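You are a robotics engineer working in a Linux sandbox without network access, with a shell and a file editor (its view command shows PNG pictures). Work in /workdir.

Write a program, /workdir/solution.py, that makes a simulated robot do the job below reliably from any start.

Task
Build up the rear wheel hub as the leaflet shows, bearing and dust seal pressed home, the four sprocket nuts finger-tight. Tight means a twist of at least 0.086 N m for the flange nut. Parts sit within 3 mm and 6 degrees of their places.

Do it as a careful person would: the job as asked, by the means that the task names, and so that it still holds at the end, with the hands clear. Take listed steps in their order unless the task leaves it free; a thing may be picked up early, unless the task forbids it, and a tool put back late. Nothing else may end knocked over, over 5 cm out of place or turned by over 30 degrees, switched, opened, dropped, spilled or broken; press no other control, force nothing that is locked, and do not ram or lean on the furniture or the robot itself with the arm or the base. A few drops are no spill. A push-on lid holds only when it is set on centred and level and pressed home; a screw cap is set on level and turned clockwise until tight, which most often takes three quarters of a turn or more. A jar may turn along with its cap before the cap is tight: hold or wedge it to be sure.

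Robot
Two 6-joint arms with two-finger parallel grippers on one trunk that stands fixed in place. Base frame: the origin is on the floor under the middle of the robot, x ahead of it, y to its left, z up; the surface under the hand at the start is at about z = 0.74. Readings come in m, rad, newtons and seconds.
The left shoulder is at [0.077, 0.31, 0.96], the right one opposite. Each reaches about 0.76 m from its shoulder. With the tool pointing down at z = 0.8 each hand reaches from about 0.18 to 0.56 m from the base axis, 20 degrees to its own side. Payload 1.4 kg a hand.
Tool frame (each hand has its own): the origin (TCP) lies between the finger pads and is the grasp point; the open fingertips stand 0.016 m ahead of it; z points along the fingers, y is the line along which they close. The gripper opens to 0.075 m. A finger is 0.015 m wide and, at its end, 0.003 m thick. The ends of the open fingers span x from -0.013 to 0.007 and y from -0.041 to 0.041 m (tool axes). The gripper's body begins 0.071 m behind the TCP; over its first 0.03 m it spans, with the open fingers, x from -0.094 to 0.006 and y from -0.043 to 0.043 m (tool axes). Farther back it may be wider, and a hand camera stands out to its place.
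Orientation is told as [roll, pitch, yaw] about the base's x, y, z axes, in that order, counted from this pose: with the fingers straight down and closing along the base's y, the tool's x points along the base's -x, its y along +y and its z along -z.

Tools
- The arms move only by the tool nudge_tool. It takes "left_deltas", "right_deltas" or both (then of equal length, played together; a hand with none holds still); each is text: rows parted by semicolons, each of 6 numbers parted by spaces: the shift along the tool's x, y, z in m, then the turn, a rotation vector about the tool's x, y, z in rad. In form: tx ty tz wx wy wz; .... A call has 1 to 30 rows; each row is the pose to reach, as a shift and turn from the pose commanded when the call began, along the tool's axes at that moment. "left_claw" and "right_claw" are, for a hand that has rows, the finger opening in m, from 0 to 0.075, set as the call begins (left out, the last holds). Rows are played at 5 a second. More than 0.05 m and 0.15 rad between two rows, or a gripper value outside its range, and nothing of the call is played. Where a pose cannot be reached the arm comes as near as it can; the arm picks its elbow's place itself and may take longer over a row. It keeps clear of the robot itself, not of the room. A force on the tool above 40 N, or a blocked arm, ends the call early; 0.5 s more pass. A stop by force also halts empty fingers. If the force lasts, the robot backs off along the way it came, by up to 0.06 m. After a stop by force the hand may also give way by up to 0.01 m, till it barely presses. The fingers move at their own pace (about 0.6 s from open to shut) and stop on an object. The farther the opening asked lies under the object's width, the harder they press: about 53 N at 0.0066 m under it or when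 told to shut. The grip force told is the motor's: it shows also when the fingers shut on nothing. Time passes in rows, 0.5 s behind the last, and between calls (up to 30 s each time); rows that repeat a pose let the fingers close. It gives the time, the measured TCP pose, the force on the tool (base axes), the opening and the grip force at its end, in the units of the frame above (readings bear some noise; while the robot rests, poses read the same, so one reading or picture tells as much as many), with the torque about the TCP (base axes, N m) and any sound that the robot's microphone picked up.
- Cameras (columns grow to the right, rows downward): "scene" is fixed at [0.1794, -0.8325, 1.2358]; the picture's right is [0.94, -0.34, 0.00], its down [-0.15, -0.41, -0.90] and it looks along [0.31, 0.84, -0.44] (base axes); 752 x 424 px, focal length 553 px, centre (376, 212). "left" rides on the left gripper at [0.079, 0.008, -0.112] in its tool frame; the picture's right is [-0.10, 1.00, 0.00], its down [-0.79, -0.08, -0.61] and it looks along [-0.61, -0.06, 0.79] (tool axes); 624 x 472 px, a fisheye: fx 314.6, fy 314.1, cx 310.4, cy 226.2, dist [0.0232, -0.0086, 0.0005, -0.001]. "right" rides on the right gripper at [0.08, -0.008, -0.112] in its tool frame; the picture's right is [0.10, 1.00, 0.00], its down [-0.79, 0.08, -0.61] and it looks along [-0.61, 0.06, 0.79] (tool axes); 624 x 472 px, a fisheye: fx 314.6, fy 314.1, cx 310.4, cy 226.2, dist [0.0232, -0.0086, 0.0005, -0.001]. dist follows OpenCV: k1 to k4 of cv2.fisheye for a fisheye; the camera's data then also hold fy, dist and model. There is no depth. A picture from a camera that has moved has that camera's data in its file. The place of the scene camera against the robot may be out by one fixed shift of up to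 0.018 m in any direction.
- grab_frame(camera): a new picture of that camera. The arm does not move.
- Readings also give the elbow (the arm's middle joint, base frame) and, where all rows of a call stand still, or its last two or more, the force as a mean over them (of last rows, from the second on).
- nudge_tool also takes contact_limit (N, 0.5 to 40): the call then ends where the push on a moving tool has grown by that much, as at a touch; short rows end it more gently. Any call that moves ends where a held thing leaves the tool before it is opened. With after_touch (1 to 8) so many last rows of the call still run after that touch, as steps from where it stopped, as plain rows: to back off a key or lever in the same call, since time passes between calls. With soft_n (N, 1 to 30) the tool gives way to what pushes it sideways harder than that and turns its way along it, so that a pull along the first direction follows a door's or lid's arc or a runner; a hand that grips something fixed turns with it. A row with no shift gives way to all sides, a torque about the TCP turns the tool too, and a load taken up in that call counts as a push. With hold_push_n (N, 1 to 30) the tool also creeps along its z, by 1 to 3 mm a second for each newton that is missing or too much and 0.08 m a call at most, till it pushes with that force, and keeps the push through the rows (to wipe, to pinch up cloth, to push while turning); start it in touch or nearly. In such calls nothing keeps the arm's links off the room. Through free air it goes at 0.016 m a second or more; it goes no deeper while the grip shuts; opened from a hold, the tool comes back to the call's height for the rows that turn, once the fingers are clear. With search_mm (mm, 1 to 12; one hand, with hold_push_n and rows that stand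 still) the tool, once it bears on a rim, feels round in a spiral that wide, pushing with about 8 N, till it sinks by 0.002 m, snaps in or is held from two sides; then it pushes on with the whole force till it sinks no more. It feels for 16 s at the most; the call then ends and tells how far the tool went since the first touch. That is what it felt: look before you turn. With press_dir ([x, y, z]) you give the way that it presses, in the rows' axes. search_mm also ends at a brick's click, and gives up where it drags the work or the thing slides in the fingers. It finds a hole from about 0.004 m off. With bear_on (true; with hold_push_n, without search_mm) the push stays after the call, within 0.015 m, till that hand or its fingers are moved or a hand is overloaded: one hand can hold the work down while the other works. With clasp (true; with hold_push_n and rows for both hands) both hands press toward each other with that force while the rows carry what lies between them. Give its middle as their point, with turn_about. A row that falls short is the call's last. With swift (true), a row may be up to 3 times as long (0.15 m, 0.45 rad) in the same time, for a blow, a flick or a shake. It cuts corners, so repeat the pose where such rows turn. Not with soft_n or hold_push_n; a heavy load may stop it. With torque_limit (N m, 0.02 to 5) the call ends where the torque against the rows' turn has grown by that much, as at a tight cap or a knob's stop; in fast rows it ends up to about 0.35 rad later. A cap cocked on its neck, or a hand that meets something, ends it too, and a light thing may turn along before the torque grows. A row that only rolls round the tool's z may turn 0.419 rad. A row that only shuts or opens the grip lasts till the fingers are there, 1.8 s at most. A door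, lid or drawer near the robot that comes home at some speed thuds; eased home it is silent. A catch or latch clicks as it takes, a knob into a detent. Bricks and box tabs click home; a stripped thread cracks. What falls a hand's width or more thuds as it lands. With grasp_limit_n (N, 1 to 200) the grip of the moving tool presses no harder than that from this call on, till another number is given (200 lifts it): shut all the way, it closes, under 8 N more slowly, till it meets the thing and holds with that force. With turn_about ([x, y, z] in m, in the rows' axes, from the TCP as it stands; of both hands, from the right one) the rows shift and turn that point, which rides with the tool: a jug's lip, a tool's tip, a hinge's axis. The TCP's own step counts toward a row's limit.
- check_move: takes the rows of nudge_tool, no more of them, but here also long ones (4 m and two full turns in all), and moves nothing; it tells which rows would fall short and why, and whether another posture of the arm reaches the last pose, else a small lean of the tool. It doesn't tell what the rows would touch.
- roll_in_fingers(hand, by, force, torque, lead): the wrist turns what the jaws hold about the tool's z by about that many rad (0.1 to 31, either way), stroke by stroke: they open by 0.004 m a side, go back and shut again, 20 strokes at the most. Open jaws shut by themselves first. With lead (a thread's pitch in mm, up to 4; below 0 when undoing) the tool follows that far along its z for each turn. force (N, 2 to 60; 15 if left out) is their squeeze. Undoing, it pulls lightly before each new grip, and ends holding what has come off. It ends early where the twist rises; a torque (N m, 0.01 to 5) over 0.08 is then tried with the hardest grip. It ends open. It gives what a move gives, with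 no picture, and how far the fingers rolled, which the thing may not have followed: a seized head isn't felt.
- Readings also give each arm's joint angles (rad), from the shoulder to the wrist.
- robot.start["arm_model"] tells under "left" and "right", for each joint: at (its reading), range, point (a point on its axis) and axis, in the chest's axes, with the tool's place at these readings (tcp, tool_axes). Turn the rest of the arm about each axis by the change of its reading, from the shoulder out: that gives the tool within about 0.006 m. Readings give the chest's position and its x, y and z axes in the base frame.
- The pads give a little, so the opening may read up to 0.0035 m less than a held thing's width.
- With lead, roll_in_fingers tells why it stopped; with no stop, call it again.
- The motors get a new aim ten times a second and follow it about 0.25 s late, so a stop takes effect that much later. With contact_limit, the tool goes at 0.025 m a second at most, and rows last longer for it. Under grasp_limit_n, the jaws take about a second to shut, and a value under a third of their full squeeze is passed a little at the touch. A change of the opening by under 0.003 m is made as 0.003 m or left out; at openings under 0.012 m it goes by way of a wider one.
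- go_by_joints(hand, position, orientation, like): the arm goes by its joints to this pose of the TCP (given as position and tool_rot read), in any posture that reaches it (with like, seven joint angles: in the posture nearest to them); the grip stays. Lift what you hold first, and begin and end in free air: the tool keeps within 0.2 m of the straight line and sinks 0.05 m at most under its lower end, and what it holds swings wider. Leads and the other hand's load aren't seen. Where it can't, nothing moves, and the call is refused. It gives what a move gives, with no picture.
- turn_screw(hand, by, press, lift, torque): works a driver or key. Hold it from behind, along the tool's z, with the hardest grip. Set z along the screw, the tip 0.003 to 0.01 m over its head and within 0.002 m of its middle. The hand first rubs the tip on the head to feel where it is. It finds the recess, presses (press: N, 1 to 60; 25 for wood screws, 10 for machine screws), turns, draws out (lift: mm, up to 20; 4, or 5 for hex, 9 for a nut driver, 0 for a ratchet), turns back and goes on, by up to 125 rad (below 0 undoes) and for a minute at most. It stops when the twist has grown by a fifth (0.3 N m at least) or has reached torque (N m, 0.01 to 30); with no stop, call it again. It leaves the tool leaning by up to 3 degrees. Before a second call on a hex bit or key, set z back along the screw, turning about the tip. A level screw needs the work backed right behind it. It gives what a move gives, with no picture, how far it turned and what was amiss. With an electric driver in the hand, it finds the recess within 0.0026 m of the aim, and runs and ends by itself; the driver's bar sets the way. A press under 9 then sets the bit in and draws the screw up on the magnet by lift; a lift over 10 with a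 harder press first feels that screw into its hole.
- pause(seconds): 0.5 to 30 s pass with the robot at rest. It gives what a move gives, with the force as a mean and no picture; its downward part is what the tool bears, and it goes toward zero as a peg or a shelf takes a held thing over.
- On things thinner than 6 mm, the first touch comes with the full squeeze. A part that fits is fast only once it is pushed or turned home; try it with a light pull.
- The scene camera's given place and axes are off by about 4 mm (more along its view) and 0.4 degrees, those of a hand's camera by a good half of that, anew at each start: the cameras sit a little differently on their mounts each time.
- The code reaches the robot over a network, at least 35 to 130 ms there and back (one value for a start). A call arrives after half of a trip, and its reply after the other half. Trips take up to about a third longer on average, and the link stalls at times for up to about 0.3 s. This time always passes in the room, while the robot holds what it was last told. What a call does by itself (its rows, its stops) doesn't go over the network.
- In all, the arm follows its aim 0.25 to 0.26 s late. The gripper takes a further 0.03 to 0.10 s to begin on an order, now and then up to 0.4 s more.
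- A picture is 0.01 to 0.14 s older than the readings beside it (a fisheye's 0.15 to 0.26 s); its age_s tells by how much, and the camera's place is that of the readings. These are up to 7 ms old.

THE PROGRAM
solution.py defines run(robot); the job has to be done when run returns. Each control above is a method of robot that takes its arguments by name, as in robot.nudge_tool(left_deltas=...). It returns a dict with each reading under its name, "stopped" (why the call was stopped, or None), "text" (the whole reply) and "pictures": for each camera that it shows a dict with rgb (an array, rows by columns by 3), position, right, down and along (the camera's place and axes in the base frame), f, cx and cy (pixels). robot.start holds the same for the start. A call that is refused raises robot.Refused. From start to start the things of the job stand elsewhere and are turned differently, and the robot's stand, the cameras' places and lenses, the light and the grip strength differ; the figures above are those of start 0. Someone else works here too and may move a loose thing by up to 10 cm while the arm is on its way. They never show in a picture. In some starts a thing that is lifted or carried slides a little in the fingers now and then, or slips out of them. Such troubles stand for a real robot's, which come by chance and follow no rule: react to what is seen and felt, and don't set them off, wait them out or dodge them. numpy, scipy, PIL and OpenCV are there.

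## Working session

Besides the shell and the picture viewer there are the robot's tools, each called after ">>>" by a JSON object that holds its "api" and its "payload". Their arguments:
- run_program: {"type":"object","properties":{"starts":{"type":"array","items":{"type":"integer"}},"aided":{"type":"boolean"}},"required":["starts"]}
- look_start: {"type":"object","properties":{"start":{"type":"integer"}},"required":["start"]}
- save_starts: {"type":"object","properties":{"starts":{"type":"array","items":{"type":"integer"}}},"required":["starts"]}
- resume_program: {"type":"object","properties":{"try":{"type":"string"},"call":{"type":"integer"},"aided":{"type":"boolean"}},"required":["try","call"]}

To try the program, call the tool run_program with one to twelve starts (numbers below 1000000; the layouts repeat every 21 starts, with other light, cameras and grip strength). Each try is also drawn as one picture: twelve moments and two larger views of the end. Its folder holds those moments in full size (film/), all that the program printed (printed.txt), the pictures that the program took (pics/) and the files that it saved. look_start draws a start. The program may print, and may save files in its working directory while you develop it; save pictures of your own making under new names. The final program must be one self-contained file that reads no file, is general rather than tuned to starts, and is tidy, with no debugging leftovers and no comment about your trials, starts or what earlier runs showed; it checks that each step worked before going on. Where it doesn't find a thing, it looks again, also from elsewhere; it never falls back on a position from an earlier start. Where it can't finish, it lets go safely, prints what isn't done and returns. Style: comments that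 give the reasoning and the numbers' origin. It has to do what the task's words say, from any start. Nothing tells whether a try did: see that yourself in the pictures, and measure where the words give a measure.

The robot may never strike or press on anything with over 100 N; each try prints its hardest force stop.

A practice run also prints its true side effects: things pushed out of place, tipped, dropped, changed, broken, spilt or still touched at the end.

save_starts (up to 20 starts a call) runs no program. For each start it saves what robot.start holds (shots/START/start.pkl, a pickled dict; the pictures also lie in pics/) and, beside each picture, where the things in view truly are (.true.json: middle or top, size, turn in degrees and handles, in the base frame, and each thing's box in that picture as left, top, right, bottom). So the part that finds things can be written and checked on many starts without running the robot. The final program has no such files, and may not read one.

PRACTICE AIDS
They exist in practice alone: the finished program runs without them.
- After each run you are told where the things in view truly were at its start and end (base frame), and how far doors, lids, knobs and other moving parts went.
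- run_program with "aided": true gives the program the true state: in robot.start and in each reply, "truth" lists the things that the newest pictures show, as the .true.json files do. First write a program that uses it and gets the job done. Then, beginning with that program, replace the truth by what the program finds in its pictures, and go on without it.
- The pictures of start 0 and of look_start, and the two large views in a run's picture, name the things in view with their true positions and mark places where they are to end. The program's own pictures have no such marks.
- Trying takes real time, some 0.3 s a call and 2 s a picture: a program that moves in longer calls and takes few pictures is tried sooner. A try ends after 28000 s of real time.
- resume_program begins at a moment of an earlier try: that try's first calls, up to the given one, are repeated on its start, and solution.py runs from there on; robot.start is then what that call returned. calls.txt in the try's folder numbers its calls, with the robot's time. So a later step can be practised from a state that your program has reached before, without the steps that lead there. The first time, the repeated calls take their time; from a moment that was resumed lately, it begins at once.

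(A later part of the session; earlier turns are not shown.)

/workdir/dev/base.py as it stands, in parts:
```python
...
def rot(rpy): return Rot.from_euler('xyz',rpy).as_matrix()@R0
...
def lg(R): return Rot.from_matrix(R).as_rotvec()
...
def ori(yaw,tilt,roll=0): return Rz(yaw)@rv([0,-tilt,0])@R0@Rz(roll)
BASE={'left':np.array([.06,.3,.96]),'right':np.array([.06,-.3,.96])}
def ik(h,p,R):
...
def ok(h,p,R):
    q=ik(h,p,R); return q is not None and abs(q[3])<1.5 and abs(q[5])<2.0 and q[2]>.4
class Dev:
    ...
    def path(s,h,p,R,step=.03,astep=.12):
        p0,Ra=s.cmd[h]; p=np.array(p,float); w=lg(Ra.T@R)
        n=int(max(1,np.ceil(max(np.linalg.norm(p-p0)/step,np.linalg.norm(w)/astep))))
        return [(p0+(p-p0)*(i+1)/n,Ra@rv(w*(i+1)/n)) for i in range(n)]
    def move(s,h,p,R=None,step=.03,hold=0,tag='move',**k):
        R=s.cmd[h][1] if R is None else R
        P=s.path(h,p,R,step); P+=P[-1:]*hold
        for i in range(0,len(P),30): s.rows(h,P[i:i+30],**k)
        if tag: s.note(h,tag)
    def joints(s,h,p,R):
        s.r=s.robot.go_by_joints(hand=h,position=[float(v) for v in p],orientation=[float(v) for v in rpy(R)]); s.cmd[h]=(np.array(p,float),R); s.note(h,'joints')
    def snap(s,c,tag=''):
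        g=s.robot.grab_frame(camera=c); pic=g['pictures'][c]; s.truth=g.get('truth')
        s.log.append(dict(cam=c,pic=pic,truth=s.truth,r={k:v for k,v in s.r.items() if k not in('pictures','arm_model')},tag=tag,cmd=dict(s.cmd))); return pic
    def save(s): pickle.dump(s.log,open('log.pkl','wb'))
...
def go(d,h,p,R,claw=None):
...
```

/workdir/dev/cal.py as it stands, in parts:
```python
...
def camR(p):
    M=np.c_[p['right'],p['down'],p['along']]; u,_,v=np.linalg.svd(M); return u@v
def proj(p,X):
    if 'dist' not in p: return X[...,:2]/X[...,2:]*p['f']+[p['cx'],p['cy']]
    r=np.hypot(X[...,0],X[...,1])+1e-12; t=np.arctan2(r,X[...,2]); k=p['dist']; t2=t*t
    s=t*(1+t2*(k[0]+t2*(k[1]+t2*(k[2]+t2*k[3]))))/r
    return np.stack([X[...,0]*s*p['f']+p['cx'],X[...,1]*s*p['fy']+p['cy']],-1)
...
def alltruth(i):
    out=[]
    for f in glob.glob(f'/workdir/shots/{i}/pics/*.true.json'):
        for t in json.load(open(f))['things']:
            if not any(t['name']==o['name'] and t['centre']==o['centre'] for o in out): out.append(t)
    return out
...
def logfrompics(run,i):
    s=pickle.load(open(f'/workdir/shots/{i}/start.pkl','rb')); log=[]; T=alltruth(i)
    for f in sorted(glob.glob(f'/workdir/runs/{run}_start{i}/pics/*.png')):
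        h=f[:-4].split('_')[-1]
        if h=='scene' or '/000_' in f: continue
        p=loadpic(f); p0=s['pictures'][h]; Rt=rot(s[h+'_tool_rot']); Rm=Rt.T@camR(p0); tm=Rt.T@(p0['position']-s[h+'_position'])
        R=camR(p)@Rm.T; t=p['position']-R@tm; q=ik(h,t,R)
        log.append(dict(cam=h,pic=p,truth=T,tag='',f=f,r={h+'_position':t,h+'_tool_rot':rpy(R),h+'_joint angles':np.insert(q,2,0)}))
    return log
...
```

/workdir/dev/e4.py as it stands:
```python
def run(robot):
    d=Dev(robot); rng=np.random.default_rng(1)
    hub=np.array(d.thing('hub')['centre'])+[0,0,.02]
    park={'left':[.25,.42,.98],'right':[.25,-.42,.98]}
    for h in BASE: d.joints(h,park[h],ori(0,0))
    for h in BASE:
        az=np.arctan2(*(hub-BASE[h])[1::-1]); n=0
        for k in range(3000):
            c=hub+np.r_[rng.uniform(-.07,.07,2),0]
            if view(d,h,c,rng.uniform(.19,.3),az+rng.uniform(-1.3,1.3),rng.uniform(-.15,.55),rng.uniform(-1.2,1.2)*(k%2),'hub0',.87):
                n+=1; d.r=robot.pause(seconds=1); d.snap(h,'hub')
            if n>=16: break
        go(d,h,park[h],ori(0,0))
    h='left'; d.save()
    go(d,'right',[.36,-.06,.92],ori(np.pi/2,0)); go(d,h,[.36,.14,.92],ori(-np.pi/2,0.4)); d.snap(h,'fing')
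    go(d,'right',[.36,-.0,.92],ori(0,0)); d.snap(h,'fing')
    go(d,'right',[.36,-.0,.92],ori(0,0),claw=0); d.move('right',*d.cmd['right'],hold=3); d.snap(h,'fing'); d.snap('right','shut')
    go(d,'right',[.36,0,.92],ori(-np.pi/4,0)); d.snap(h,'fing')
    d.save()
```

View /workdir/start0/pics/000_scene.png

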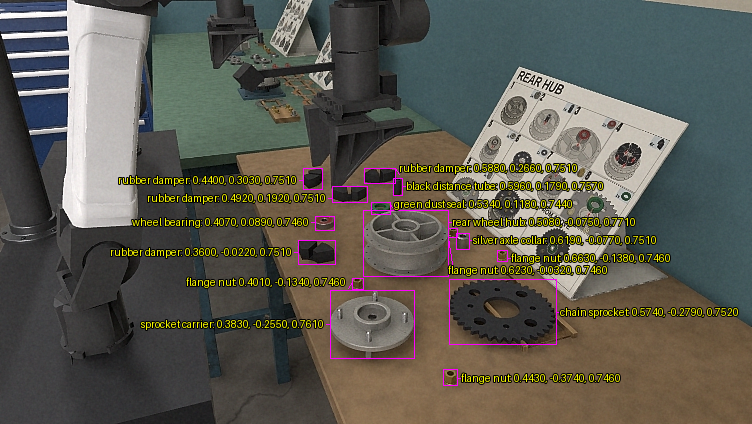

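View /workdir/v/sc0.png

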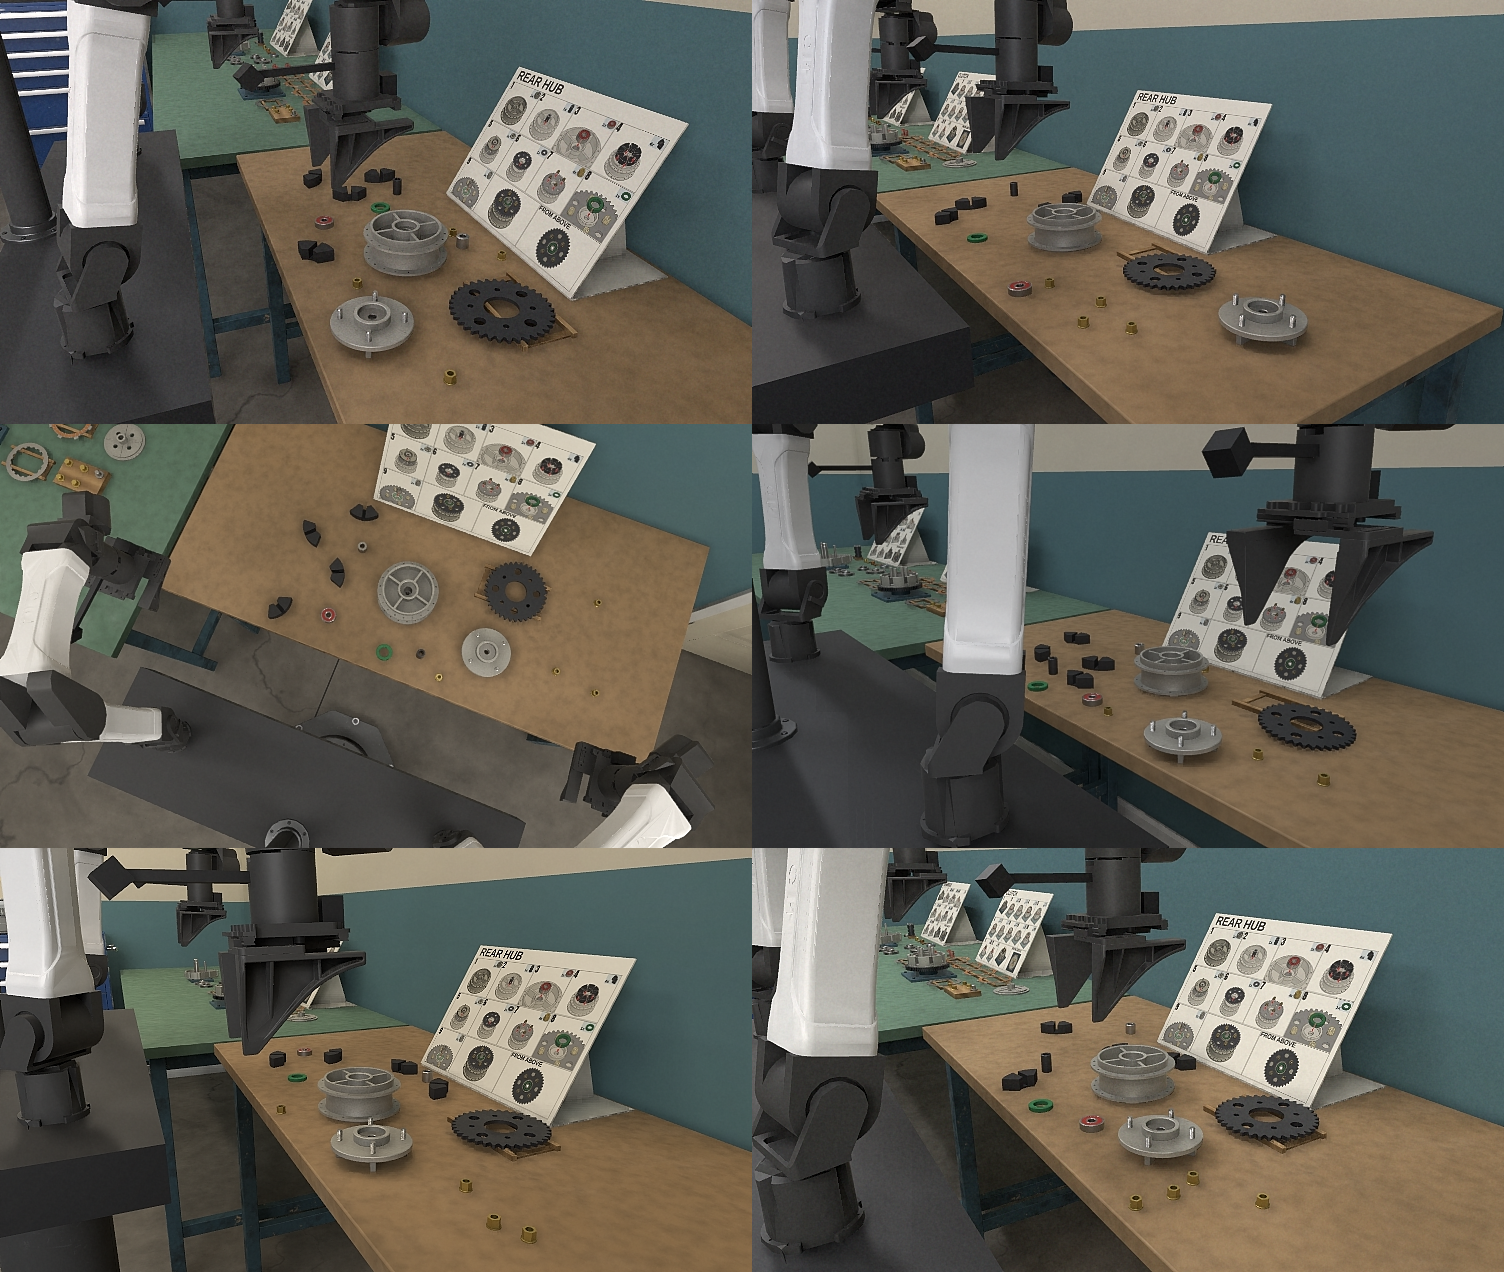

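```bash
cd /workdir && cat dev/cal_arm3.py dev/cal_hub.py dev/cal_car.py dev/cal_dam.py; cat shots/0/pics/000_scene.true.json | head -c 2500; cat mont.py crop.py
```

```text
from cal import *
D=pickle.load(open('/workdir/v/arm2.pkl','rb'))
for key in[]:
    V=D[key]
    for v in V: v['e_']=dict(cam=key[1],r=v['r'])
    report(V)
def chain(h,q):
    a,q2,q3,q4,q5,q6=q if h=='right' else (-q[0],q[1],q[2],q[3],np.pi-q[4],-q[5])
    return np.array([0,np.sin(q2),np.sin(q2+q3-.24),np.sin(q2+q3+q4),np.cos(q5),0])
models={'off':[],'off+z':['z'],'off+z+sag':['z','sag'],'off+z+gain':['z','gain'],'off+z+tool':['z','tool'],'off+z+tool+sag':['z','tool','sag'],'off+z+tool+gain':['z','tool','gain'],'off+z+tool+base':['z','tool','base']}
for (i,h),V in D.items():
    for v in V:
        v['p'],v['Rr']=np.array(v['r'][h+'_position']),rot(v['r'][h+'_tool_rot']); v['q']=ik(h,v['p'],v['Rr'])
        v['Rm']=v['Rr'].T@camR(v['pic']); v['tm']=v['Rr'].T@(v['pic']['position']-v['p'])
    q0=np.mean([v['q'] for v in V],0)
    for nm,M in models.items():
        sg=np.r_[[.05]*6,[.005]*3,[.02 if 'tool' in M else .002]*3,[.02 if 'z' in M else .0004]*3,.006,[.03 if 'sag' in M else 1e-6]*6,[.03 if 'gain' in M else 1e-6]*6,[.03 if 'base' in M else 1e-6]*2]
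        def res(x,prior=True):
            r=[]; u=x; x=x*sg
            for v in V:
                c=chain(h,v['q']); t4=c[3]; t3=c[2]+.4*t4; t2=c[1]*1.5+t3
                p,R=fk(h,v['q']+x[:6]+x[16:22]*[0,t2,t3,t4,c[4],0]+x[22:28]*(v['q']-q0)); B=rv([x[28],x[29],0]); p=BASE[h]+B@(p-BASE[h]); R=B@R
                Rc=R@rv(x[6:9])@v['Rm']; c=p+R@(v['tm']+x[9:12])
                o=v['o']+x[12:15]; Ro=Rz(x[15])@v['Ro']
                r.append(np.r_[(c+Rc@(v['t']+v['R']@[0,0,.05])-o-[0,0,.05])/.0007,lg(Rc@v['R']@Ro.T)/.003])
            r=np.array(r)
            return np.r_[r.ravel(),u] if prior else r
        u=least_squares(res,np.zeros(30)).x; r=res(u,False)*([.7]*3+[.172]*3); x=u*sg
        print(i,h,nm.ljust(16),'rms',r.std(0).round(2),'dq',np.degrees(x[:6]).round(1),'t',(x[9:12]*1e3).round(1),'hub',(x[12:15]*1e3).round(1),np.degrees(x[16:22]+x[22:28]).round(1) if len(M)>1 else '')
from cal import *
log=pickle.load(open('/workdir/runs/004_start0/log.pkl','rb'))
par=dict(rf=.072,zf1=.050,zf0=.046,zl1=.008,zl0=.004,ro=.062,ri=.057,H=.062,zb=.062,rb=.024,rs=.0185,zs=.050,rh=.010,zr=.058,wr=.0025,zp=.038)
def curves(p):
    C=dict(f1=circ(p['rf'],p['zf1']),f0=circ(p['rf'],p['zf0']),l1=circ(p['rf'],p['zl1']),l0=circ(p['rf'],p['zl0']),o=circ(p['ro'],p['H']),i=circ(p['ri'],p['H']),b=circ(p['rb'],p['zb'],50),s=circ(p['rs'],p['zb'],50),h=circ(p['rh'],p['zs'],30),sf=circ(p['rs'],p['zs'],30),pf=circ(p['ri'],p['zp'],60))
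    C['r1']=x4(line([.027,p['wr'],p['zr']],[.054,p['wr'],p['zr']])); C['r2']=x4(line([.027,-p['wr'],p['zr']],[.054,-p['wr'],p['zr']]))
    return C
def solid(X,p):
    r=np.hypot(X[...,0],X[...,1]); z=X[...,2]; e=2e-4
    ring=lambda a,b,c,d:(r>a+e)&(r<b-e)&(z>c+e)&(z<d-e)
    return ring(p['ri'],p['ro'],0,p['H'])|ring(p['rh'],p['ro'],0,p['zp'])|ring(p['ri'],p['rf'],p['zf0'],p['zf1'])|ring(p['ri'],p['rf'],p['zl0'],p['zl1'])|ring(p['rs'],p['rb'],0,p['zb'])|ring(p['rh'],p['rb'],0,p['zs'])|(ring(p['rs'],p['ro'],0,p['zr'])&(np.minimum(abs(X[...,0]),abs(X[...,1]))<p['wr']-e))
if __name__=='__main__':
    V=mkviews(log,'hub','hub')
    calib(V,curves,solid,par,[k for k in par if k not in('rf','H')],widths=(14,10,8,6,5,4,3,3,2,2,2,1.5,1.5),out='/workdir/v/m.png'); report(V)
from cal import *
log=pickle.load(open('/workdir/runs/004_start0/log.pkl','rb'))
par=dict(rp=.058,z0=.019,z1=.026,rb=.025,zb=.039,rs=.0195,zs=.030,rh=.006,R=.044,rt=.0037,H=.041,a=0.)
def curves(p):
    C=dict(p1=circ(p['rp'],p['z1']),p0=circ(p['rp'],p['z0']),b=circ(p['rb'],p['zb'],50),bf=circ(p['rb'],p['z1'],50),s=circ(p['rs'],p['zb'],50),h=circ(p['rh'],p['zs'],20),sf=circ(p['rs'],p['zs'],30))
    c=p['R']*np.array([np.cos(p['a']+A0),np.sin(p['a']+A0)])
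    C['t']=x4(circ(p['rt'],p['H'],16,c)); C['tf']=x4(circ(.004,p['z1'],16,c))
    return C
def solid(X,p):
    r=np.hypot(X[...,0],X[...,1]); z=X[...,2]; e=2e-4
    ring=lambda a,b,c,d:(r>a+e)&(r<b-e)&(z>c+e)&(z<d-e)
    a=(np.arctan2(X[...,1],X[...,0])-A0+np.pi/4)%(np.pi/2)-np.pi/4
    return ring(p['rh'],p['rp'],p['z0'],p['z1'])|ring(p['rs'],p['rb'],p['z0'],p['zb'])|ring(p['rh'],p['rb'],p['z0'],p['zs'])|((np.hypot(r*np.cos(a)-p['R'],r*np.sin(a))<.0038)&(z<p['H']-e)&(z>p['z0']))
A0=np.pi/4
if __name__=='__main__':
    V=mkviews(log,'car','carrier')
    for v in V:
        D=rv([0,0,0.06]); p=v['pic']; e=v['e_']; Rr=rot(e['r']['right_tool_rot']); pr=np.array(e['r']['right_position'])
        D=Rr@rv([0.004,-0.008,-.06])@Rr.T; ax=pr-.044*Rr[:,0]; c=ax+D@(p['position']-ax); Rc=D@camR(p)
        v['R']=Rc.T@v['Ro']; v['t']=Rc.T@(v['o']-c)
    calib(V,curves,solid,par,[k for k in par if k not in('rp','H','a')],widths=(14,10,8,6,6,5,5,4,4,3,3,2,2,2,1.5,1.5),out='/workdir/v/m.png'); report(V)
from cal import *
log=pickle.load(open('/workdir/runs/006_start0/log.pkl','rb'))
par=dict(r0=.025,r1=.055,H=.022,s=.0045,g=.0035,zb=.004,g0=.0035)
def curves(p):
    C={}
    for nm,z in(('t',p['H']),('b',0)):
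        a0=lambda r:np.arcsin(p['s']/r); ai=np.pi/4-np.arcsin(p['g0']/p['r0']); ao=np.pi/4-np.arcsin(p['g']/p['r1'])
        P=lambda r,a,z=z:[r*np.cos(a),r*np.sin(a),z]
        C[nm+'i']=mir(arc(p['r0'],z,a0(p['r0']),ai,8)); C[nm+'o']=mir(arc(p['r1'],z,a0(p['r1']),ao,20))
        C[nm+'e']=mir(line(P(p['r0'],ai),P(p['r1'],ao),16))
        if nm=='t':
            C['s']=mir(line(P(p['r0'],a0(p['r0'])),P(p['r1'],a0(p['r1'])),16))
            for k,(r,a) in enumerate([(p['r0'],ai),(p['r1'],ao),(p['r0'],a0(p['r0'])),(p['r1'],a0(p['r1']))]): C['v%d'%k]=mir(line(P(r,a,.004),P(r,a),6))
    C['br']=arc(p['r1'],p['zb'],-.06,.06,5)
    return C
def solid(X,p):
    x,y,z=X[...,0],abs(X[...,1]),X[...,2]; r=np.hypot(x,y); e=3e-4
    return (r>p['r0']+e)&(r<p['r1']-e)&(z>e)&((x-y)/2**.5>p['g']+e)&np.where(y>p['s']+e,z<p['H']-e,z<p['zb']-e)
V=mkviews(log,'dam','damper')[:5]
for v in V: v['o']=v['o']-v['Ro']@[.0375,0,0]
fixcam(V)
calib(V,curves,solid,par,[k for k in par if k not in('H',)],widths=(12,10,8,6,6,5,5,4,4,3,3,2,2,2,1.5,1.5),out='/workdir/v/m.png'); report(V)
log=pickle.load(open('/workdir/runs/004_start0/log.pkl','rb'))
par=dict(rb=.026,H=.006,R=.045,rs=.0045,RL=.05,rl=.009,rt=.074,rr=.067)
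def curves(p):
    C={}
    for nm,z in(('t',p['H']),('b',0)):
        C[nm+'b']=circ(p['rb'],z,60); C[nm+'s']=x4(circ(p['rs'],z,12,(p['R']*.7071,p['R']*.7071))); C[nm+'l']=x4(circ(p['rl'],z,24,(p['RL'],0)))
    return C
def solid(X,p):
    r=np.hypot(X[...,0],X[...,1]); z=X[...,2]; e=2e-4; x,y=abs(X[...,0]),abs(X[...,1]); x,y=np.maximum(x,y),np.minimum(x,y)
    return (z>e)&(z<p['H']-e)&(r>p['rb']+e)&(r<.07)&(np.hypot(x-p['RL'],y)>p['rl']+e)&(np.hypot(x-p['R']*.7071,y-p['R']*.7071)>p['rs']+e)
V=mkviews(log,'spr','chain'); fixcam(V)
calib(V,curves,solid,par,['rb','rs','RL','rl'],widths=(12,10,8,6,6,5,5,4,4,3,3,2,2,2,1.5,1.5),out='/workdir/v/m2.png'); report(V)
a=cv2.imread('/workdir/v/m.png'); b=cv2.imread('/workdir/v/m2.png')
cv2.imwrite('/workdir/v/m.png',np.vstack([a[:600],b[:600]]))
{"time_s": 0.0, "things": [{"name": "rear wheel hub", "centre": [0.508, -0.075, 0.771], "size": [0.144, 0.144, 0.062], "yaw": -90.0, "tilt": 0, "foot_top_z": [0.74, 0.802], "box": [363, 210, 448, 276]}, {"name": "black distance tube", "centre": [0.596, 0.179, 0.757], "size": [0.019, 0.018, 0.034], "yaw": 103.0, "tilt": 0, "foot_top_z": [0.74, 0.774], "box": [393, 178, 402, 195]}, {"name": "rubber damper", "centre": [0.36, -0.022, 0.751], "size": [0.035, 0.074, 0.022], "yaw": 45.0, "tilt": 0, "foot_top_z": [0.74, 0.762], "box": [298, 240, 335, 264]}, {"name": "rubber damper", "centre": [0.44, 0.303, 0.751], "size": [0.035, 0.074, 0.022], "yaw": -37.0, "tilt": 0, "foot_top_z": [0.74, 0.762], "box": [303, 168, 322, 189]}, {"name": "rubber damper", "centre": [0.588, 0.266, 0.751], "size": [0.035, 0.074, 0.022], "yaw": -96.0, "tilt": 0, "foot_top_z": [0.74, 0.762], "box": [364, 168, 395, 183]}, {"name": "rubber damper", "centre": [0.492, 0.192, 0.751], "size": [0.035, 0.074, 0.022], "yaw": 77.0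, "tilt": 0, "foot_top_z": [0.74, 0.762], "box": [332, 186, 367, 202]}, {"name": "sprocket carrier", "centre": [0.383, -0.255, 0.761], "size": [0.116, 0.116, 0.041], "yaw": -160.0, "tilt": 0, "foot_top_z": [0.74, 0.781], "box": [330, 290, 414, 358]}, {"name": "chain sprocket", "centre": [0.574, -0.279, 0.752], "size": [0.148, 0.148, 0.006], "yaw": -68.0, "tilt": 0, "foot_top_z": [0.749, 0.755], "box": [449, 279, 556, 344]}, {"name": "silver axle collar", "centre": [0.619, -0.077, 0.751], "size": [0.023, 0.023, 0.022], "yaw": 1.0, "tilt": 0, "foot_top_z": [0.74, 0.762], "box": [456, 233, 469, 249]}, {"name": "wheel bearing", "centre": [0.407, 0.089, 0.746], "size": [0.037, 0.037, 0.012], "yaw": 108.0, "tilt": 0, "foot_top_z": [0.74, 0.752], "box": [315, 216, 334, 230]}, {"name": "green dust seal", "centre": [0.534, 0.118, 0.744], "size": [0.039, 0.039, 0.008], "yaw": -27.0, "tilt": 0, "foot_top_z": [0.74, 0.748], "box": [371, 202, 390, 214]}, {"name": "flange nut", "centre": [0.623, -0.032, 0.746], "size": [0.017, 0.017, 0.012], "yaw": 98.0, "tilt": 0, "foot_top_z": [0.74, 0.752], "box": [448, 228, 457, 237]}, {"name": "flange nut", "centre": [0.401, -0.134, 0.746], "size": [0.017, 0.017, 0.012], "yaw": 1.0, "tilt": 0, "foot_top_z": [0.74, 0.752], "box": [352, 278, 363, 289]}, {"name": "flange nut", "centre": [0.663, -0.138, 0.746], "size": [0.017, 0.017, 0.012], "yaw": 136.0, "tilt": 0, "foot_top_z": [0.74, 0.752], "box": [497, 250, 507, 261]}, {"name": "flange nut", "cenimport sys,cv2,numpy as np
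# usage: mont.py out cols scale files...
out,cols,sc=sys.argv[1],int(sys.argv[2]),float(sys.argv[3]); fs=sys.argv[4:]
ims=[]
for f in fs:
    im=cv2.imread(f); im=cv2.resize(im,None,fx=sc,fy=sc,interpolation=cv2.INTER_AREA if sc<1 else cv2.INTER_CUBIC)
    cv2.putText(im,f.split('/')[-1][:-4],(5,15),0,0.5,(0,255,255),1); ims.append(im)
H=max(i.shape[0] for i in ims); W=max(i.shape[1] for i in ims)
rows=(len(ims)+cols-1)//cols
M=np.zeros((H*rows,W*cols,3),np.uint8)
for k,im in enumerate(ims): M[k//cols*H:k//cols*H+im.shape[0],k%cols*W:k%cols*W+im.shape[1]]=im
cv2.imwrite(out,M)
import sys,cv2,numpy as np
# crop.py out cols scale file:x0,y0,x1,y1 ...
out,cols,sc=sys.argv[1],int(sys.argv[2]),float(sys.argv[3]); ims=[]
for a in sys.argv[4:]:
    f,b=a.split(':'); x0,y0,x1,y1=map(int,b.split(','))
    im=cv2.resize(cv2.imread(f)[y0:y1,x0:x1],None,fx=sc,fy=sc,interpolation=cv2.INTER_CUBIC); ims.append(im)
H=max(i.shape[0] for i in ims); W=max(i.shape[1] for i in ims); rows=(len(ims)+cols-1)//cols
M=np.zeros((H*rows,W*cols,3),np.uint8)
for k,im in enumerate(ims): M[k//cols*H:k//cols*H+im.shape[0],k%cols*W:k%cols*W+im.shape[1]]=im
cv2.imwrite(out,M)
```

```bash
cd /workdir && cat > dev/plotlay.py <<'E'
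from cal import *
ims=[]
for i in range(20):
    s=pickle.load(open(f'/workdir/shots/{i}/start.pkl','rb')); p=s['pictures']['scene']
    S=330; xs=np.arange(.95,0,-1/S); ys=np.arange(.65,-.65,-1/S); X=np.stack(np.broadcast_arrays(xs[:,None],ys[None],.74),-1)
    C=(X-p['position'])@camR(p); uv=proj(p,C).astype(np.float32); uv[C[...,2]<.05]=-1
    im=cv2.remap(p['rgb'][...,::-1].copy(),uv[...,0],uv[...,1],cv2.INTER_LINEAR)
    px=lambda c:(int((.65-c[1])*S),int((.95-c[0])*S))
    for h in BASE:
        cv2.circle(im,px(BASE[h]),int(.45*S),(255,255,255),1,cv2.LINE_AA); cv2.circle(im,px(BASE[h]),int(.58*S),(160,160,160),1,cv2.LINE_AA)
    col=dict(hub=(255,255,255),tube=(255,0,255),damper=(255,128,0),carrier=(200,200,0),chain=(0,128,255),collar=(255,200,200),bearing=(0,0,255),seal=(0,255,0),nut=(0,255,255))
    for t in alltruth(i):
        for k,c in col.items():
            if k in t['name']: cv2.circle(im,px(t['centre']),int(max(t['size'][:2])/2*S),c,1,cv2.LINE_AA); break
    cv2.putText(im,str(i),(5,20),0,.7,(0,255,255),2); ims.append(im[:int(.8*S)])
cv2.imwrite('/workdir/v/m.png',np.vstack([np.hstack(ims[i:i+4]) for i in range(0,20,4)]))
E
cd dev && python plotlay.py
```

```text
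(no output)
```

View /workdir/v/m.png

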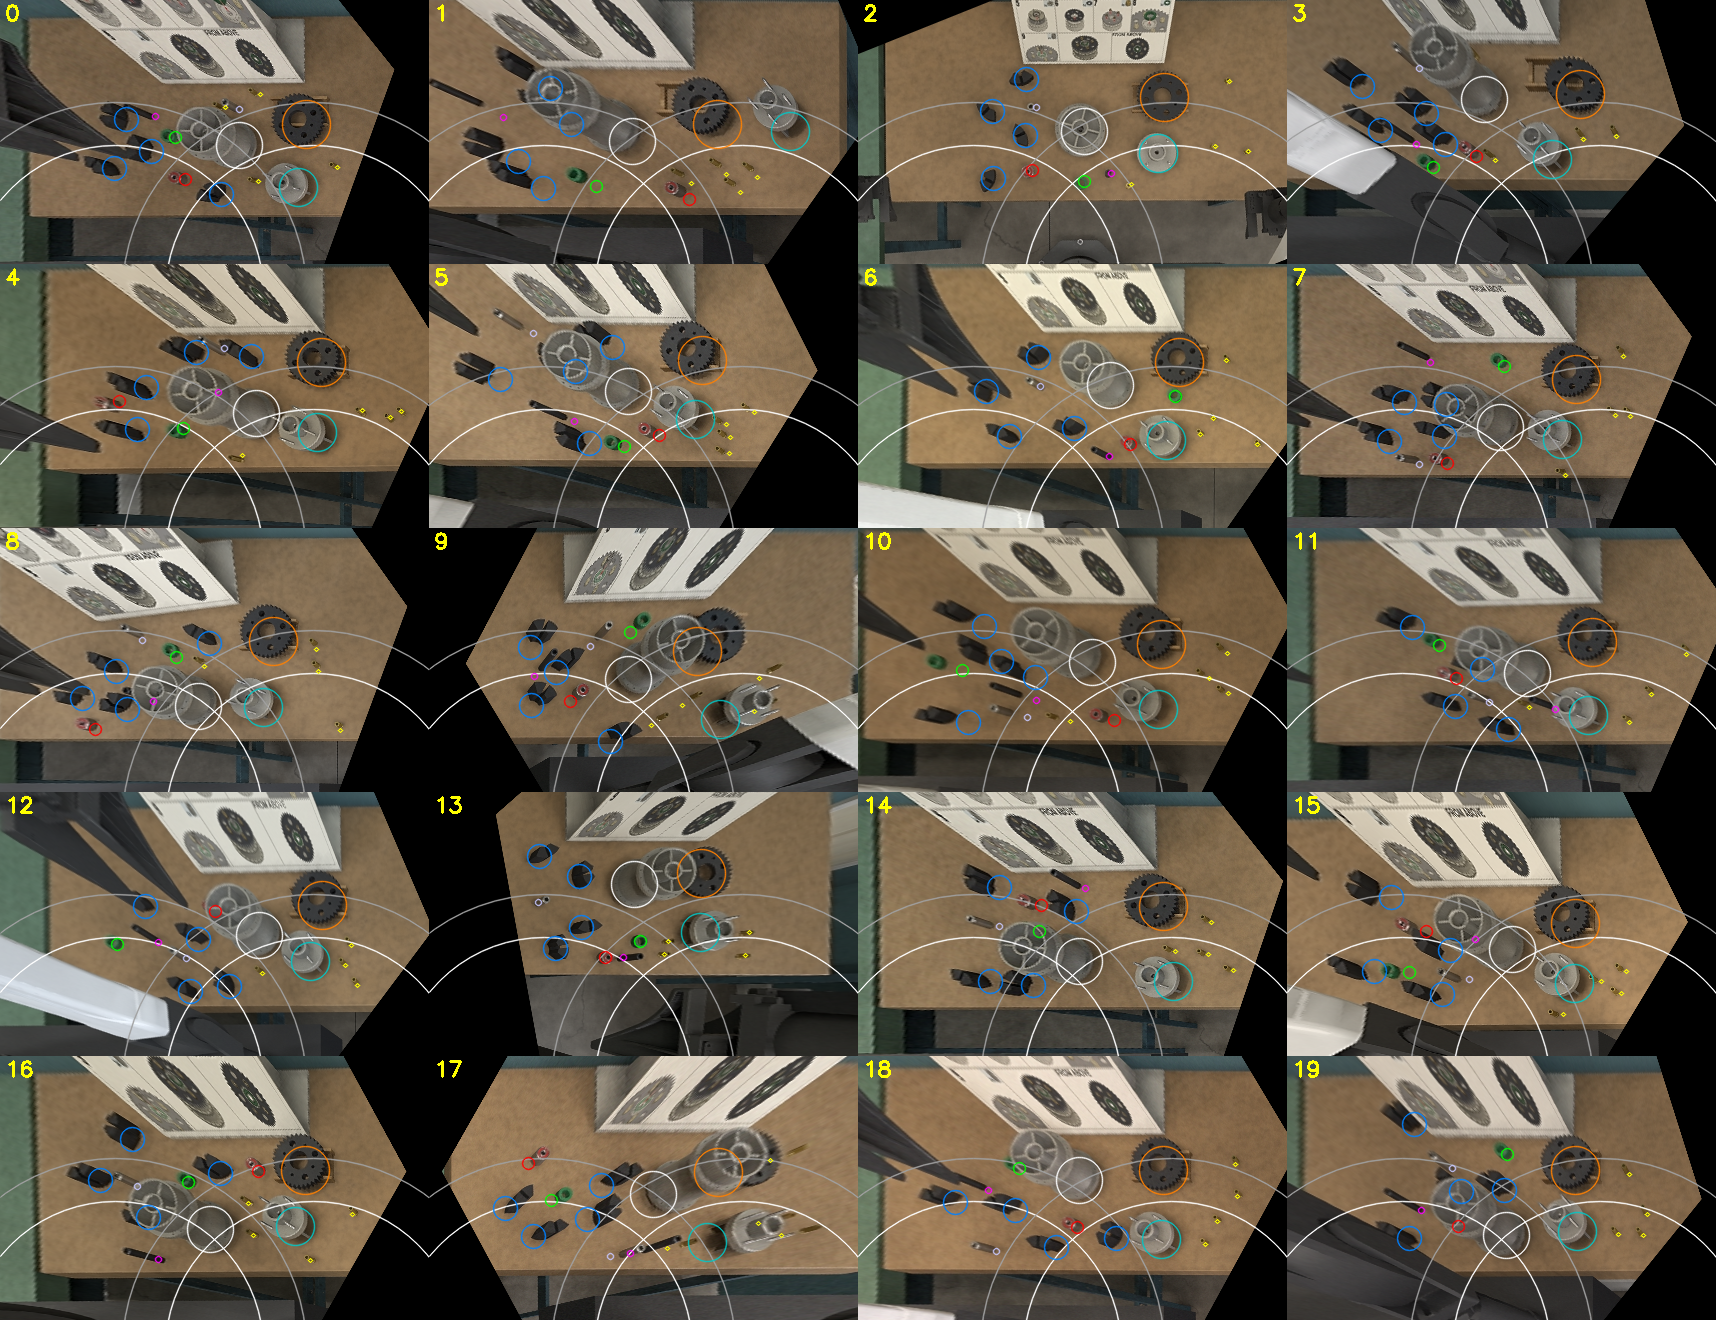

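```bash
cd /workdir && python - <<'E'
import pickle,numpy as np
for i in (1,3,5,10):
    p=pickle.load(open(f'shots/{i}/start.pkl','rb'))['pictures']['scene']; print(i,np.round(p['position'],3),np.round(p['along'],2),p['f'])
E
sed -n '/^def go(/,/^def view/p' dev/e4.py | head -n -1 >> dev/base.py
cat > dev/e5.py <<'E'
def run(robot):
    d=Dev(robot); h='right'; sc=robot.start['pictures']['scene']; c=np.array(sc['position']); a=np.array(sc['along']); az=np.arctan2(a[1],a[0])
    for dist in np.arange(.14,.6,.01):
        p=c+dist*np.array([np.cos(az),np.sin(az),0])+[0,0,-.03]
        p[2]=min(p[2],.95)
        if all(ok(h,p,ori(y,0)) for y in (az-np.pi/2,az-np.pi)): break
    print(c,p,dist)
    for claw in (.075,.013,0):
        for y in (az-np.pi/2,az-np.pi*.75,az-np.pi):
            go(d,h,p,ori(y,0),claw=claw); d.move(h,p,hold=5); d.snap('scene','f%d'%(claw*1e3))
        d.snap(h,'own%d'%(claw*1e3))
    d.save()
E
cat dev/base.py dev/e5.py > solution.py
```

```text
1 [ 0.01  -0.925  1.121] [ 0.56  0.79 -0.27] 582.5
3 [-0.11  -0.706  1.134] [ 0.63  0.73 -0.26] 582.5
5 [ 0.063 -0.733  1.124] [ 0.5   0.8  -0.33] 582.5
10 [ 0.081 -0.874  1.218] [ 0.42  0.81 -0.41] 527.2
```

```bash
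cd /workdir && cat > dev/e5.py <<'E'
def run(robot):
    d=Dev(robot); h='right'; sc=robot.start['pictures']['scene']; c=np.array(sc['position']); a=np.array(sc['along'])
    p=c+.2*a+[0,0,-.04]; print(p); R1=ori(-1.0,.0)
    for claw in (.075,.013,0):
        for y in (-.55,-1.3,-2.12):
            if claw==.075 and y==-.55: d.joints(h,p,ori(y,0))
            go(d,h,p,ori(y,0),claw=claw); d.move(h,p,hold=5); d.snap('scene','f%d'%(claw*1e3))
        d.snap(h,'own%d'%(claw*1e3))
    d.save()
E
cat dev/base.py dev/e5.py > solution.py; cd dev; python -c "
from base import *
p=np.array([0.063,-0.733,1.124])+.2*np.array([.5,.8,-.33])-[0,0,.04]
for y in (-.55,-1.3,-2.12): print(p,ik('right',p,ori(y,0)))"; grep -c 'def go' base.py
```

```text
[ 0.163 -0.573  1.018] [-1.1276  0.2244  1.4236  1.4936  1.5708 -0.5776]
[ 0.163 -0.573  1.018] [-1.2218  0.2569  1.3829  1.5018  1.5708  0.0782]
[ 0.163 -0.573  1.018] [-1.3186  0.1964  1.4578  1.4874  1.5708  0.8014]
1
```

>>> {"api": "run_program", "payload": {"starts": [5]}}

```text
start 5: the program ran to its end; ended at 38 s after 31 calls; force stops 0; side effects: none; picture: runs/009_start5/film.png
truly, at the start (base frame, m): rear wheel hub middle [0.563, 0.045, 0.771], turned -100.0 degrees; black distance tube middle [0.474, 0.208, 0.757], turned 139.0 degrees; rubber damper middle [0.624, 0.205, 0.751], turned 102.0 degrees; rubber damper middle [0.406, 0.164, 0.751], turned 101.0 degrees; rubber damper middle [0.696, 0.095, 0.751], turned 26.0 degrees; rubber damper middle [0.601, 0.433, 0.751], turned -124.0 degrees; sprocket carrier middle [0.479, -0.159, 0.761], turned -100.0 degrees; chain sprocket middle [0.658, -0.178, 0.752], turned -76.0 degrees; silver axle collar middle [0.738, 0.333, 0.751],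 turned 35.0 degrees; wheel bearing middle [0.431, -0.049, 0.746], turned 113.0 degrees; green dust seal middle [0.396, 0.058, 0.744], turned 120.0 degrees; flange nut middle [0.375, -0.26, 0.746], turned 37.0 degrees; flange nut middle [0.5, -0.335, 0.746], turned -115.0 degrees; flange nut middle [0.464, -0.252, 0.746], turned 73.0 degrees; flange nut middle [0.424, -0.265, 0.746], turned -15.0 degrees
truly, at the end (base frame, m): rear wheel hub middle [0.563, 0.045, 0.771], turned -100.0 degrees; black distance tube middle [0.474, 0.208, 0.757], turned 139.0 degrees; rubber damper middle [0.406, 0.164, 0.751], turned 101.0 degrees; rubber damper middle [0.601, 0.433, 0.751], turned -124.0 degrees; sprocket carrier middle [0.479, -0.159, 0.761], turned -100.0 degrees; chain sprocket middle [0.658, -0.178, 0.752], turned -76.0 degrees; silver axle collar middle [0.738, 0.333, 0.751], turned 35.0 degrees; wheel bearing middle [0.431, -0.049, 0.746], turned 113.0 degrees; green dust seal middle [0.396, 0.058, 0.744], turned 120.0 degrees; flange nut middle [0.375, -0.26, 0.746], turned 37.0 degrees; flange nut middle [0.5, -0.335, 0.746], turned -115.0 degrees; flange nut middle [0.464, -0.252, 0.746], turned 73.0 degrees; flange nut middle [0.424, -0.265, 0.746], turned -15.0 degrees
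[ 0.1635 -0.5725  1.0191]
joints t 1.7 p [ 0.1633 -0.5742  1.0165] p-cmd mm [-0.2 -1.7 -2.6] rot [ 0.   0.8 -0.1] F [0.3, -0.1, -1.8] T [-0.08, -0.03, -0.06] w 0.0751 0.2  
move t 4.4 p [ 0.1636 -0.5743  1.0165] p-cmd mm [ 0.1 -1.8 -2.6] rot [ 0.   0.8 -0.1] F [0.4, -0.5, -0.4] T [-0.04, 0.01, -0.01] w 0.0751 0.1  
move t 8.2 p [ 0.1637 -0.5718  1.0193] p-cmd mm [0.2 0.7 0.2] rot [-0.1  0.1  0.3] F [-0.3, 0.6, -0.5] T [-0.03, 0.0, 0.0] w 0.0751 0.1  
move t 12.1 p [ 0.1638 -0.5727  1.0178] p-cmd mm [ 0.3 -0.2 -1.3] rot [0.4 0.1 0.5] F [0.0, -0.1, -0.4] T [-0.04, 0.0, 0.0] w 0.0751 0.2  
move t 17.2 p [ 0.1634 -0.5722  1.0191] p-cmd mm [-0.1  0.3 -0. ] rot [-0.2 -0.  -0.5] F [-1.2, 1.3, -1.3] T [0.02, 0.0, -0.03] w 0.0133 0.0  
move t 21.0 p [ 0.1638 -0.5714  1.0196] p-cmd mm [0.3 1.1 0.5] rot [-0.2 -0.   0.3] F [0.1, -0.3, 0.0] T [0.01, 0.01, 0.02] w 0.0133 0.0  
move t 24.9 p [ 0.1636 -0.5728  1.0178] p-cmd mm [ 0.1 -0.3 -1.3] rot [0.3 0.1 0.5] F [0.2, -0.6, 0.7] T [-0.01, 0.02, 0.02] w 0.0133 0.1  
move t 29.9 p [ 0.1638 -0.5721  1.0191] p-cmd mm [ 0.3  0.4 -0. ] rot [-0.1 -0.1 -0.3] F [-1.1, 0.5, -0.1] T [-0.03, 0.0, 0.0] w 0.0 39.0  
move t 33.8 p [ 0.1641 -0.5713  1.0192] p-cmd mm [0.6 1.2 0.1] rot [-0.1 -0.1  0.4] F [-0.6, 1.4, -0.7] T [-0.02, -0.03, -0.01] w 0.0 39.2  
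move t 37.6 p [ 0.1647 -0.5731  1.0186] p-cmd mm [ 1.2 -0.6 -0.5] rot [0.3 0.1 0.3] F [0.2, -1.2, 1.0] T [-0.03, 0.04, 0.04] w 0.0 39.8
```

```bash
cd /workdir/runs/009_start5/pics && ls && python /workdir/crop.py /workdir/v/m.png 3 1.15 $(for f in $(ls *scene.png | tail -9); do echo $f:130,0,620,400; done)
```

```text
000_left.json
000_left.png
000_right.json
000_right.png
000_scene.json
000_scene.png
004_scene.json
004_scene.png
007_scene.json
007_scene.png
010_scene.json
010_scene.png
011_right.json
011_right.png
015_scene.json
015_scene.png
018_scene.json
018_scene.png
021_scene.json
021_scene.png
022_right.json
022_right.png
026_scene.json
026_scene.png
029_scene.json
029_scene.png
032_scene.json
032_scene.png
033_right.json
033_right.png
```

View /workdir/v/m.png

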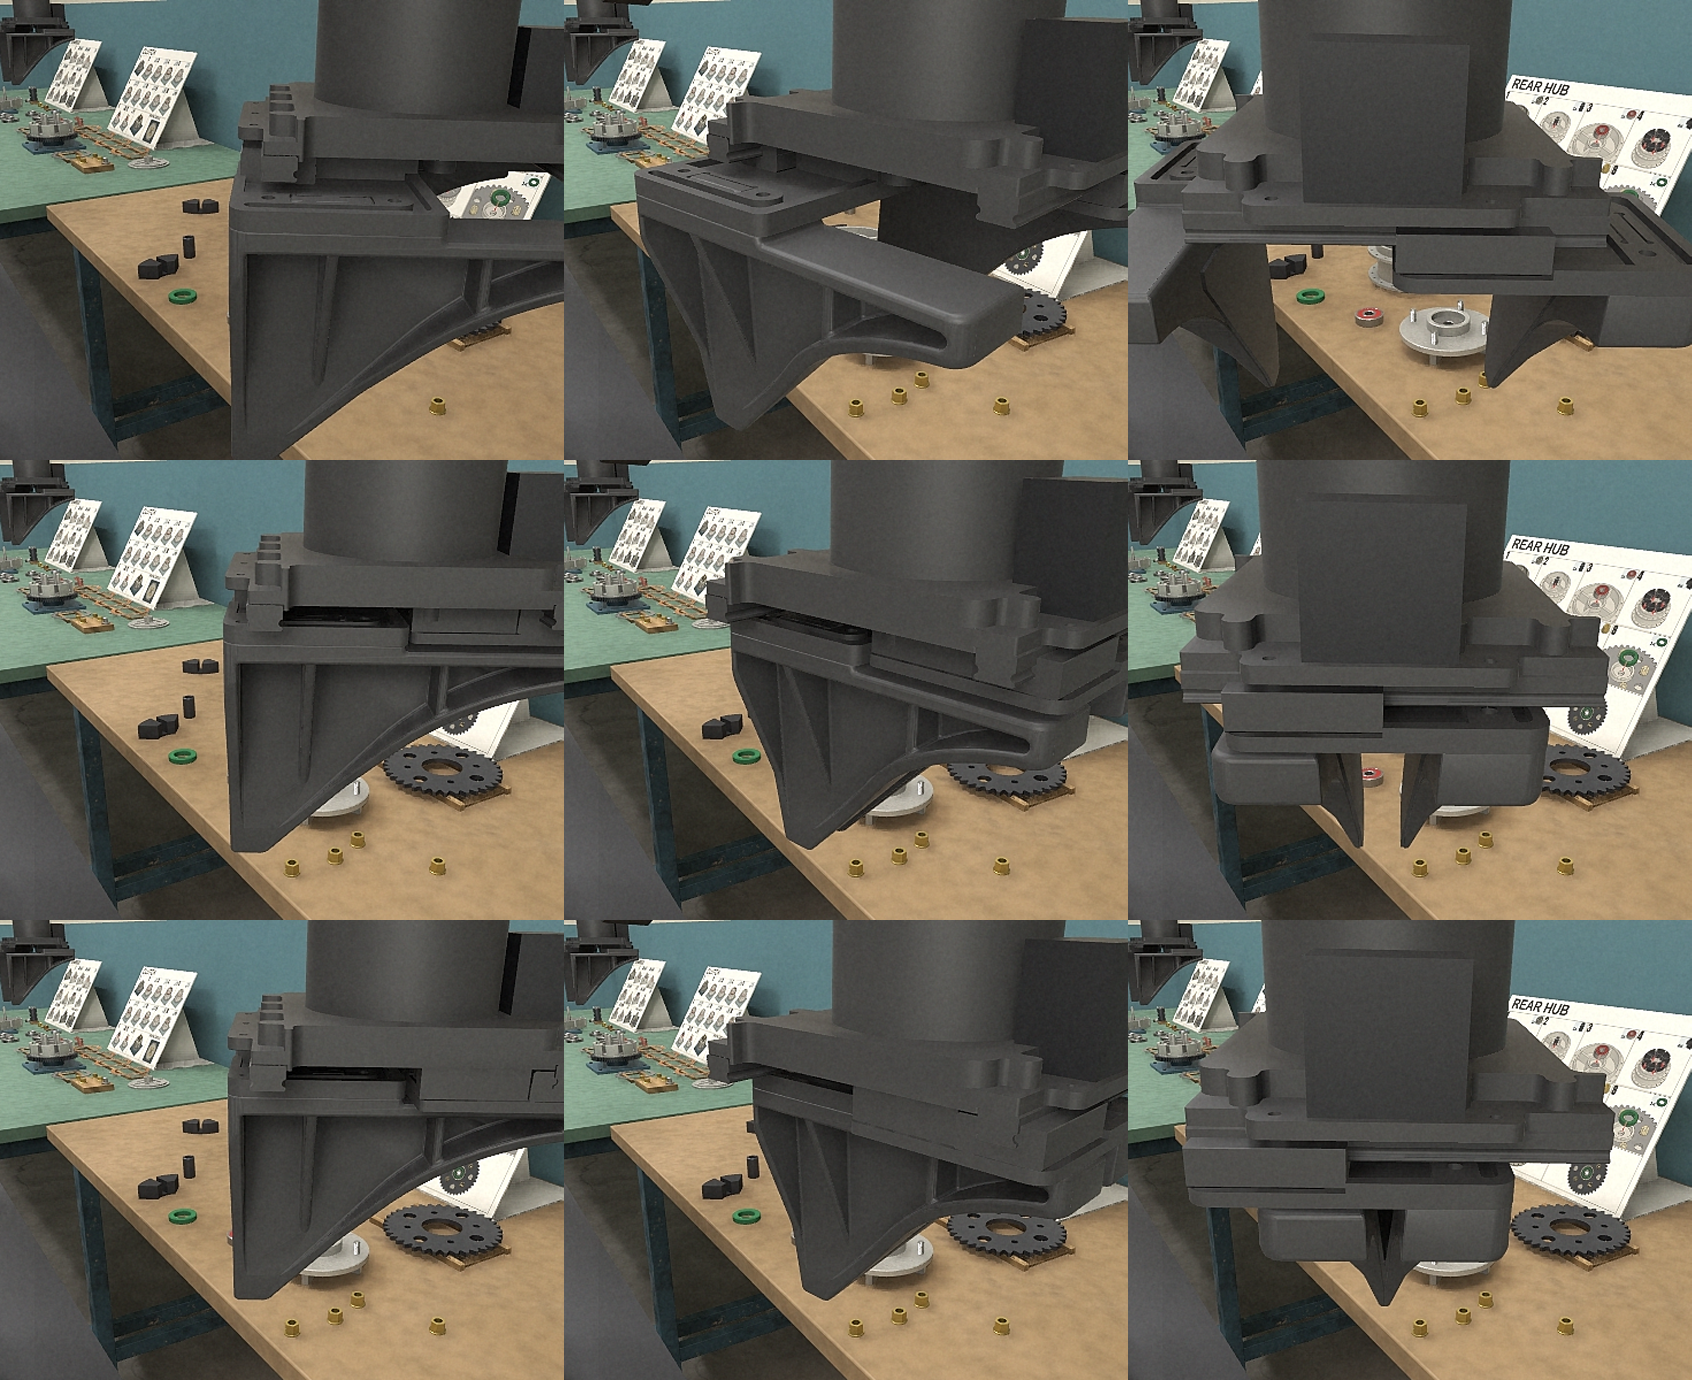

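```bash
cd /workdir
python crop.py v/m.png 2 2.2 shots/0/pics/000_right.png:110,160,520,350 shots/2/pics/000_left.png:110,160,520,350 runs/009_start5/pics/022_right.png:110,160,520,350 runs/009_start5/pics/033_right.png:110,160,520,350 shots/7/pics/000_right.png:110,160,520,350 shots/13/pics/000_right.png:110,160,520,350; cat runs/009_start5/pics/033_right.json; python - <<'E'
import pickle,numpy as np,sys
sys.path.insert(0,'dev')
from cal import *
for i in (0,1,2,3):
    s=pickle.load(open(f'shots/{i}/start.pkl','rb'))
    for h in BASE:
        p=s['pictures'][h]; R=rot(s[h+'_tool_rot']); print(i,h,R.T@(p['position']-s[h+'_position']),np.degrees(lg(R.T@camR(p))),p['f'],p['fy'],p['cx'],p['cy'],p['dist'],s[h+'_grip_width'])
E
```

```text
{"position": [0.199, -0.5014, 1.1307], "right": [0.9022, -0.4315, -0.0023], "down": [-0.3411, -0.7165, 0.6085], "along": [-0.2642, -0.5482, -0.7936], "f": 314.6, "cx": 310.4, "cy": 226.2, "fy": 314.1, "dist": [0.0232, -0.0086, 0.0005, -0.001], "model": "fisheye", "age_s": 0.195}0 left [ 0.08    0.0077 -0.1122] [-28.3502 -31.3964  91.7864] 314.6 314.1 310.4 226.2 [ 0.0232 -0.0086  0.0005 -0.001 ] 0.075
0 right [ 0.0795 -0.0077 -0.1119] [-30.4484 -27.6755  81.1805] 314.6 314.1 310.4 226.2 [ 0.0232 -0.0086  0.0005 -0.001 ] 0.075
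1 left [ 0.0798  0.0079 -0.1125] [-28.3066 -31.3815  91.7937] 314.6 314.1 310.4 226.2 [ 0.0232 -0.0086  0.0005 -0.001 ] 0.0751
1 right [ 0.0793 -0.0079 -0.1119] [-30.5443 -27.7125  81.0953] 314.6 314.1 310.4 226.2 [ 0.0232 -0.0086  0.0005 -0.001 ] 0.0751
2 left [ 0.0796  0.0077 -0.1126] [-28.4382 -31.4694  91.7502] 314.6 314.1 310.4 226.2 [ 0.0232 -0.0086  0.0005 -0.001 ] 0.075
2 right [ 0.0799 -0.0077 -0.1116] [-30.5942 -27.8042  81.1032] 314.6 314.1 310.4 226.2 [ 0.0232 -0.0086  0.0005 -0.001 ] 0.075
3 left [ 0.0798  0.0077 -0.1125] [-28.5361 -31.3793  91.7783] 314.6 314.1 310.4 226.2 [ 0.0232 -0.0086  0.0005 -0.001 ] 0.0751
3 right [ 0.0802 -0.0081 -0.1114] [-30.6169 -27.6561  81.0786] 314.6 314.1 310.4 226.2 [ 0.0232 -0.0086  0.0005 -0.001 ] 0.0751
```

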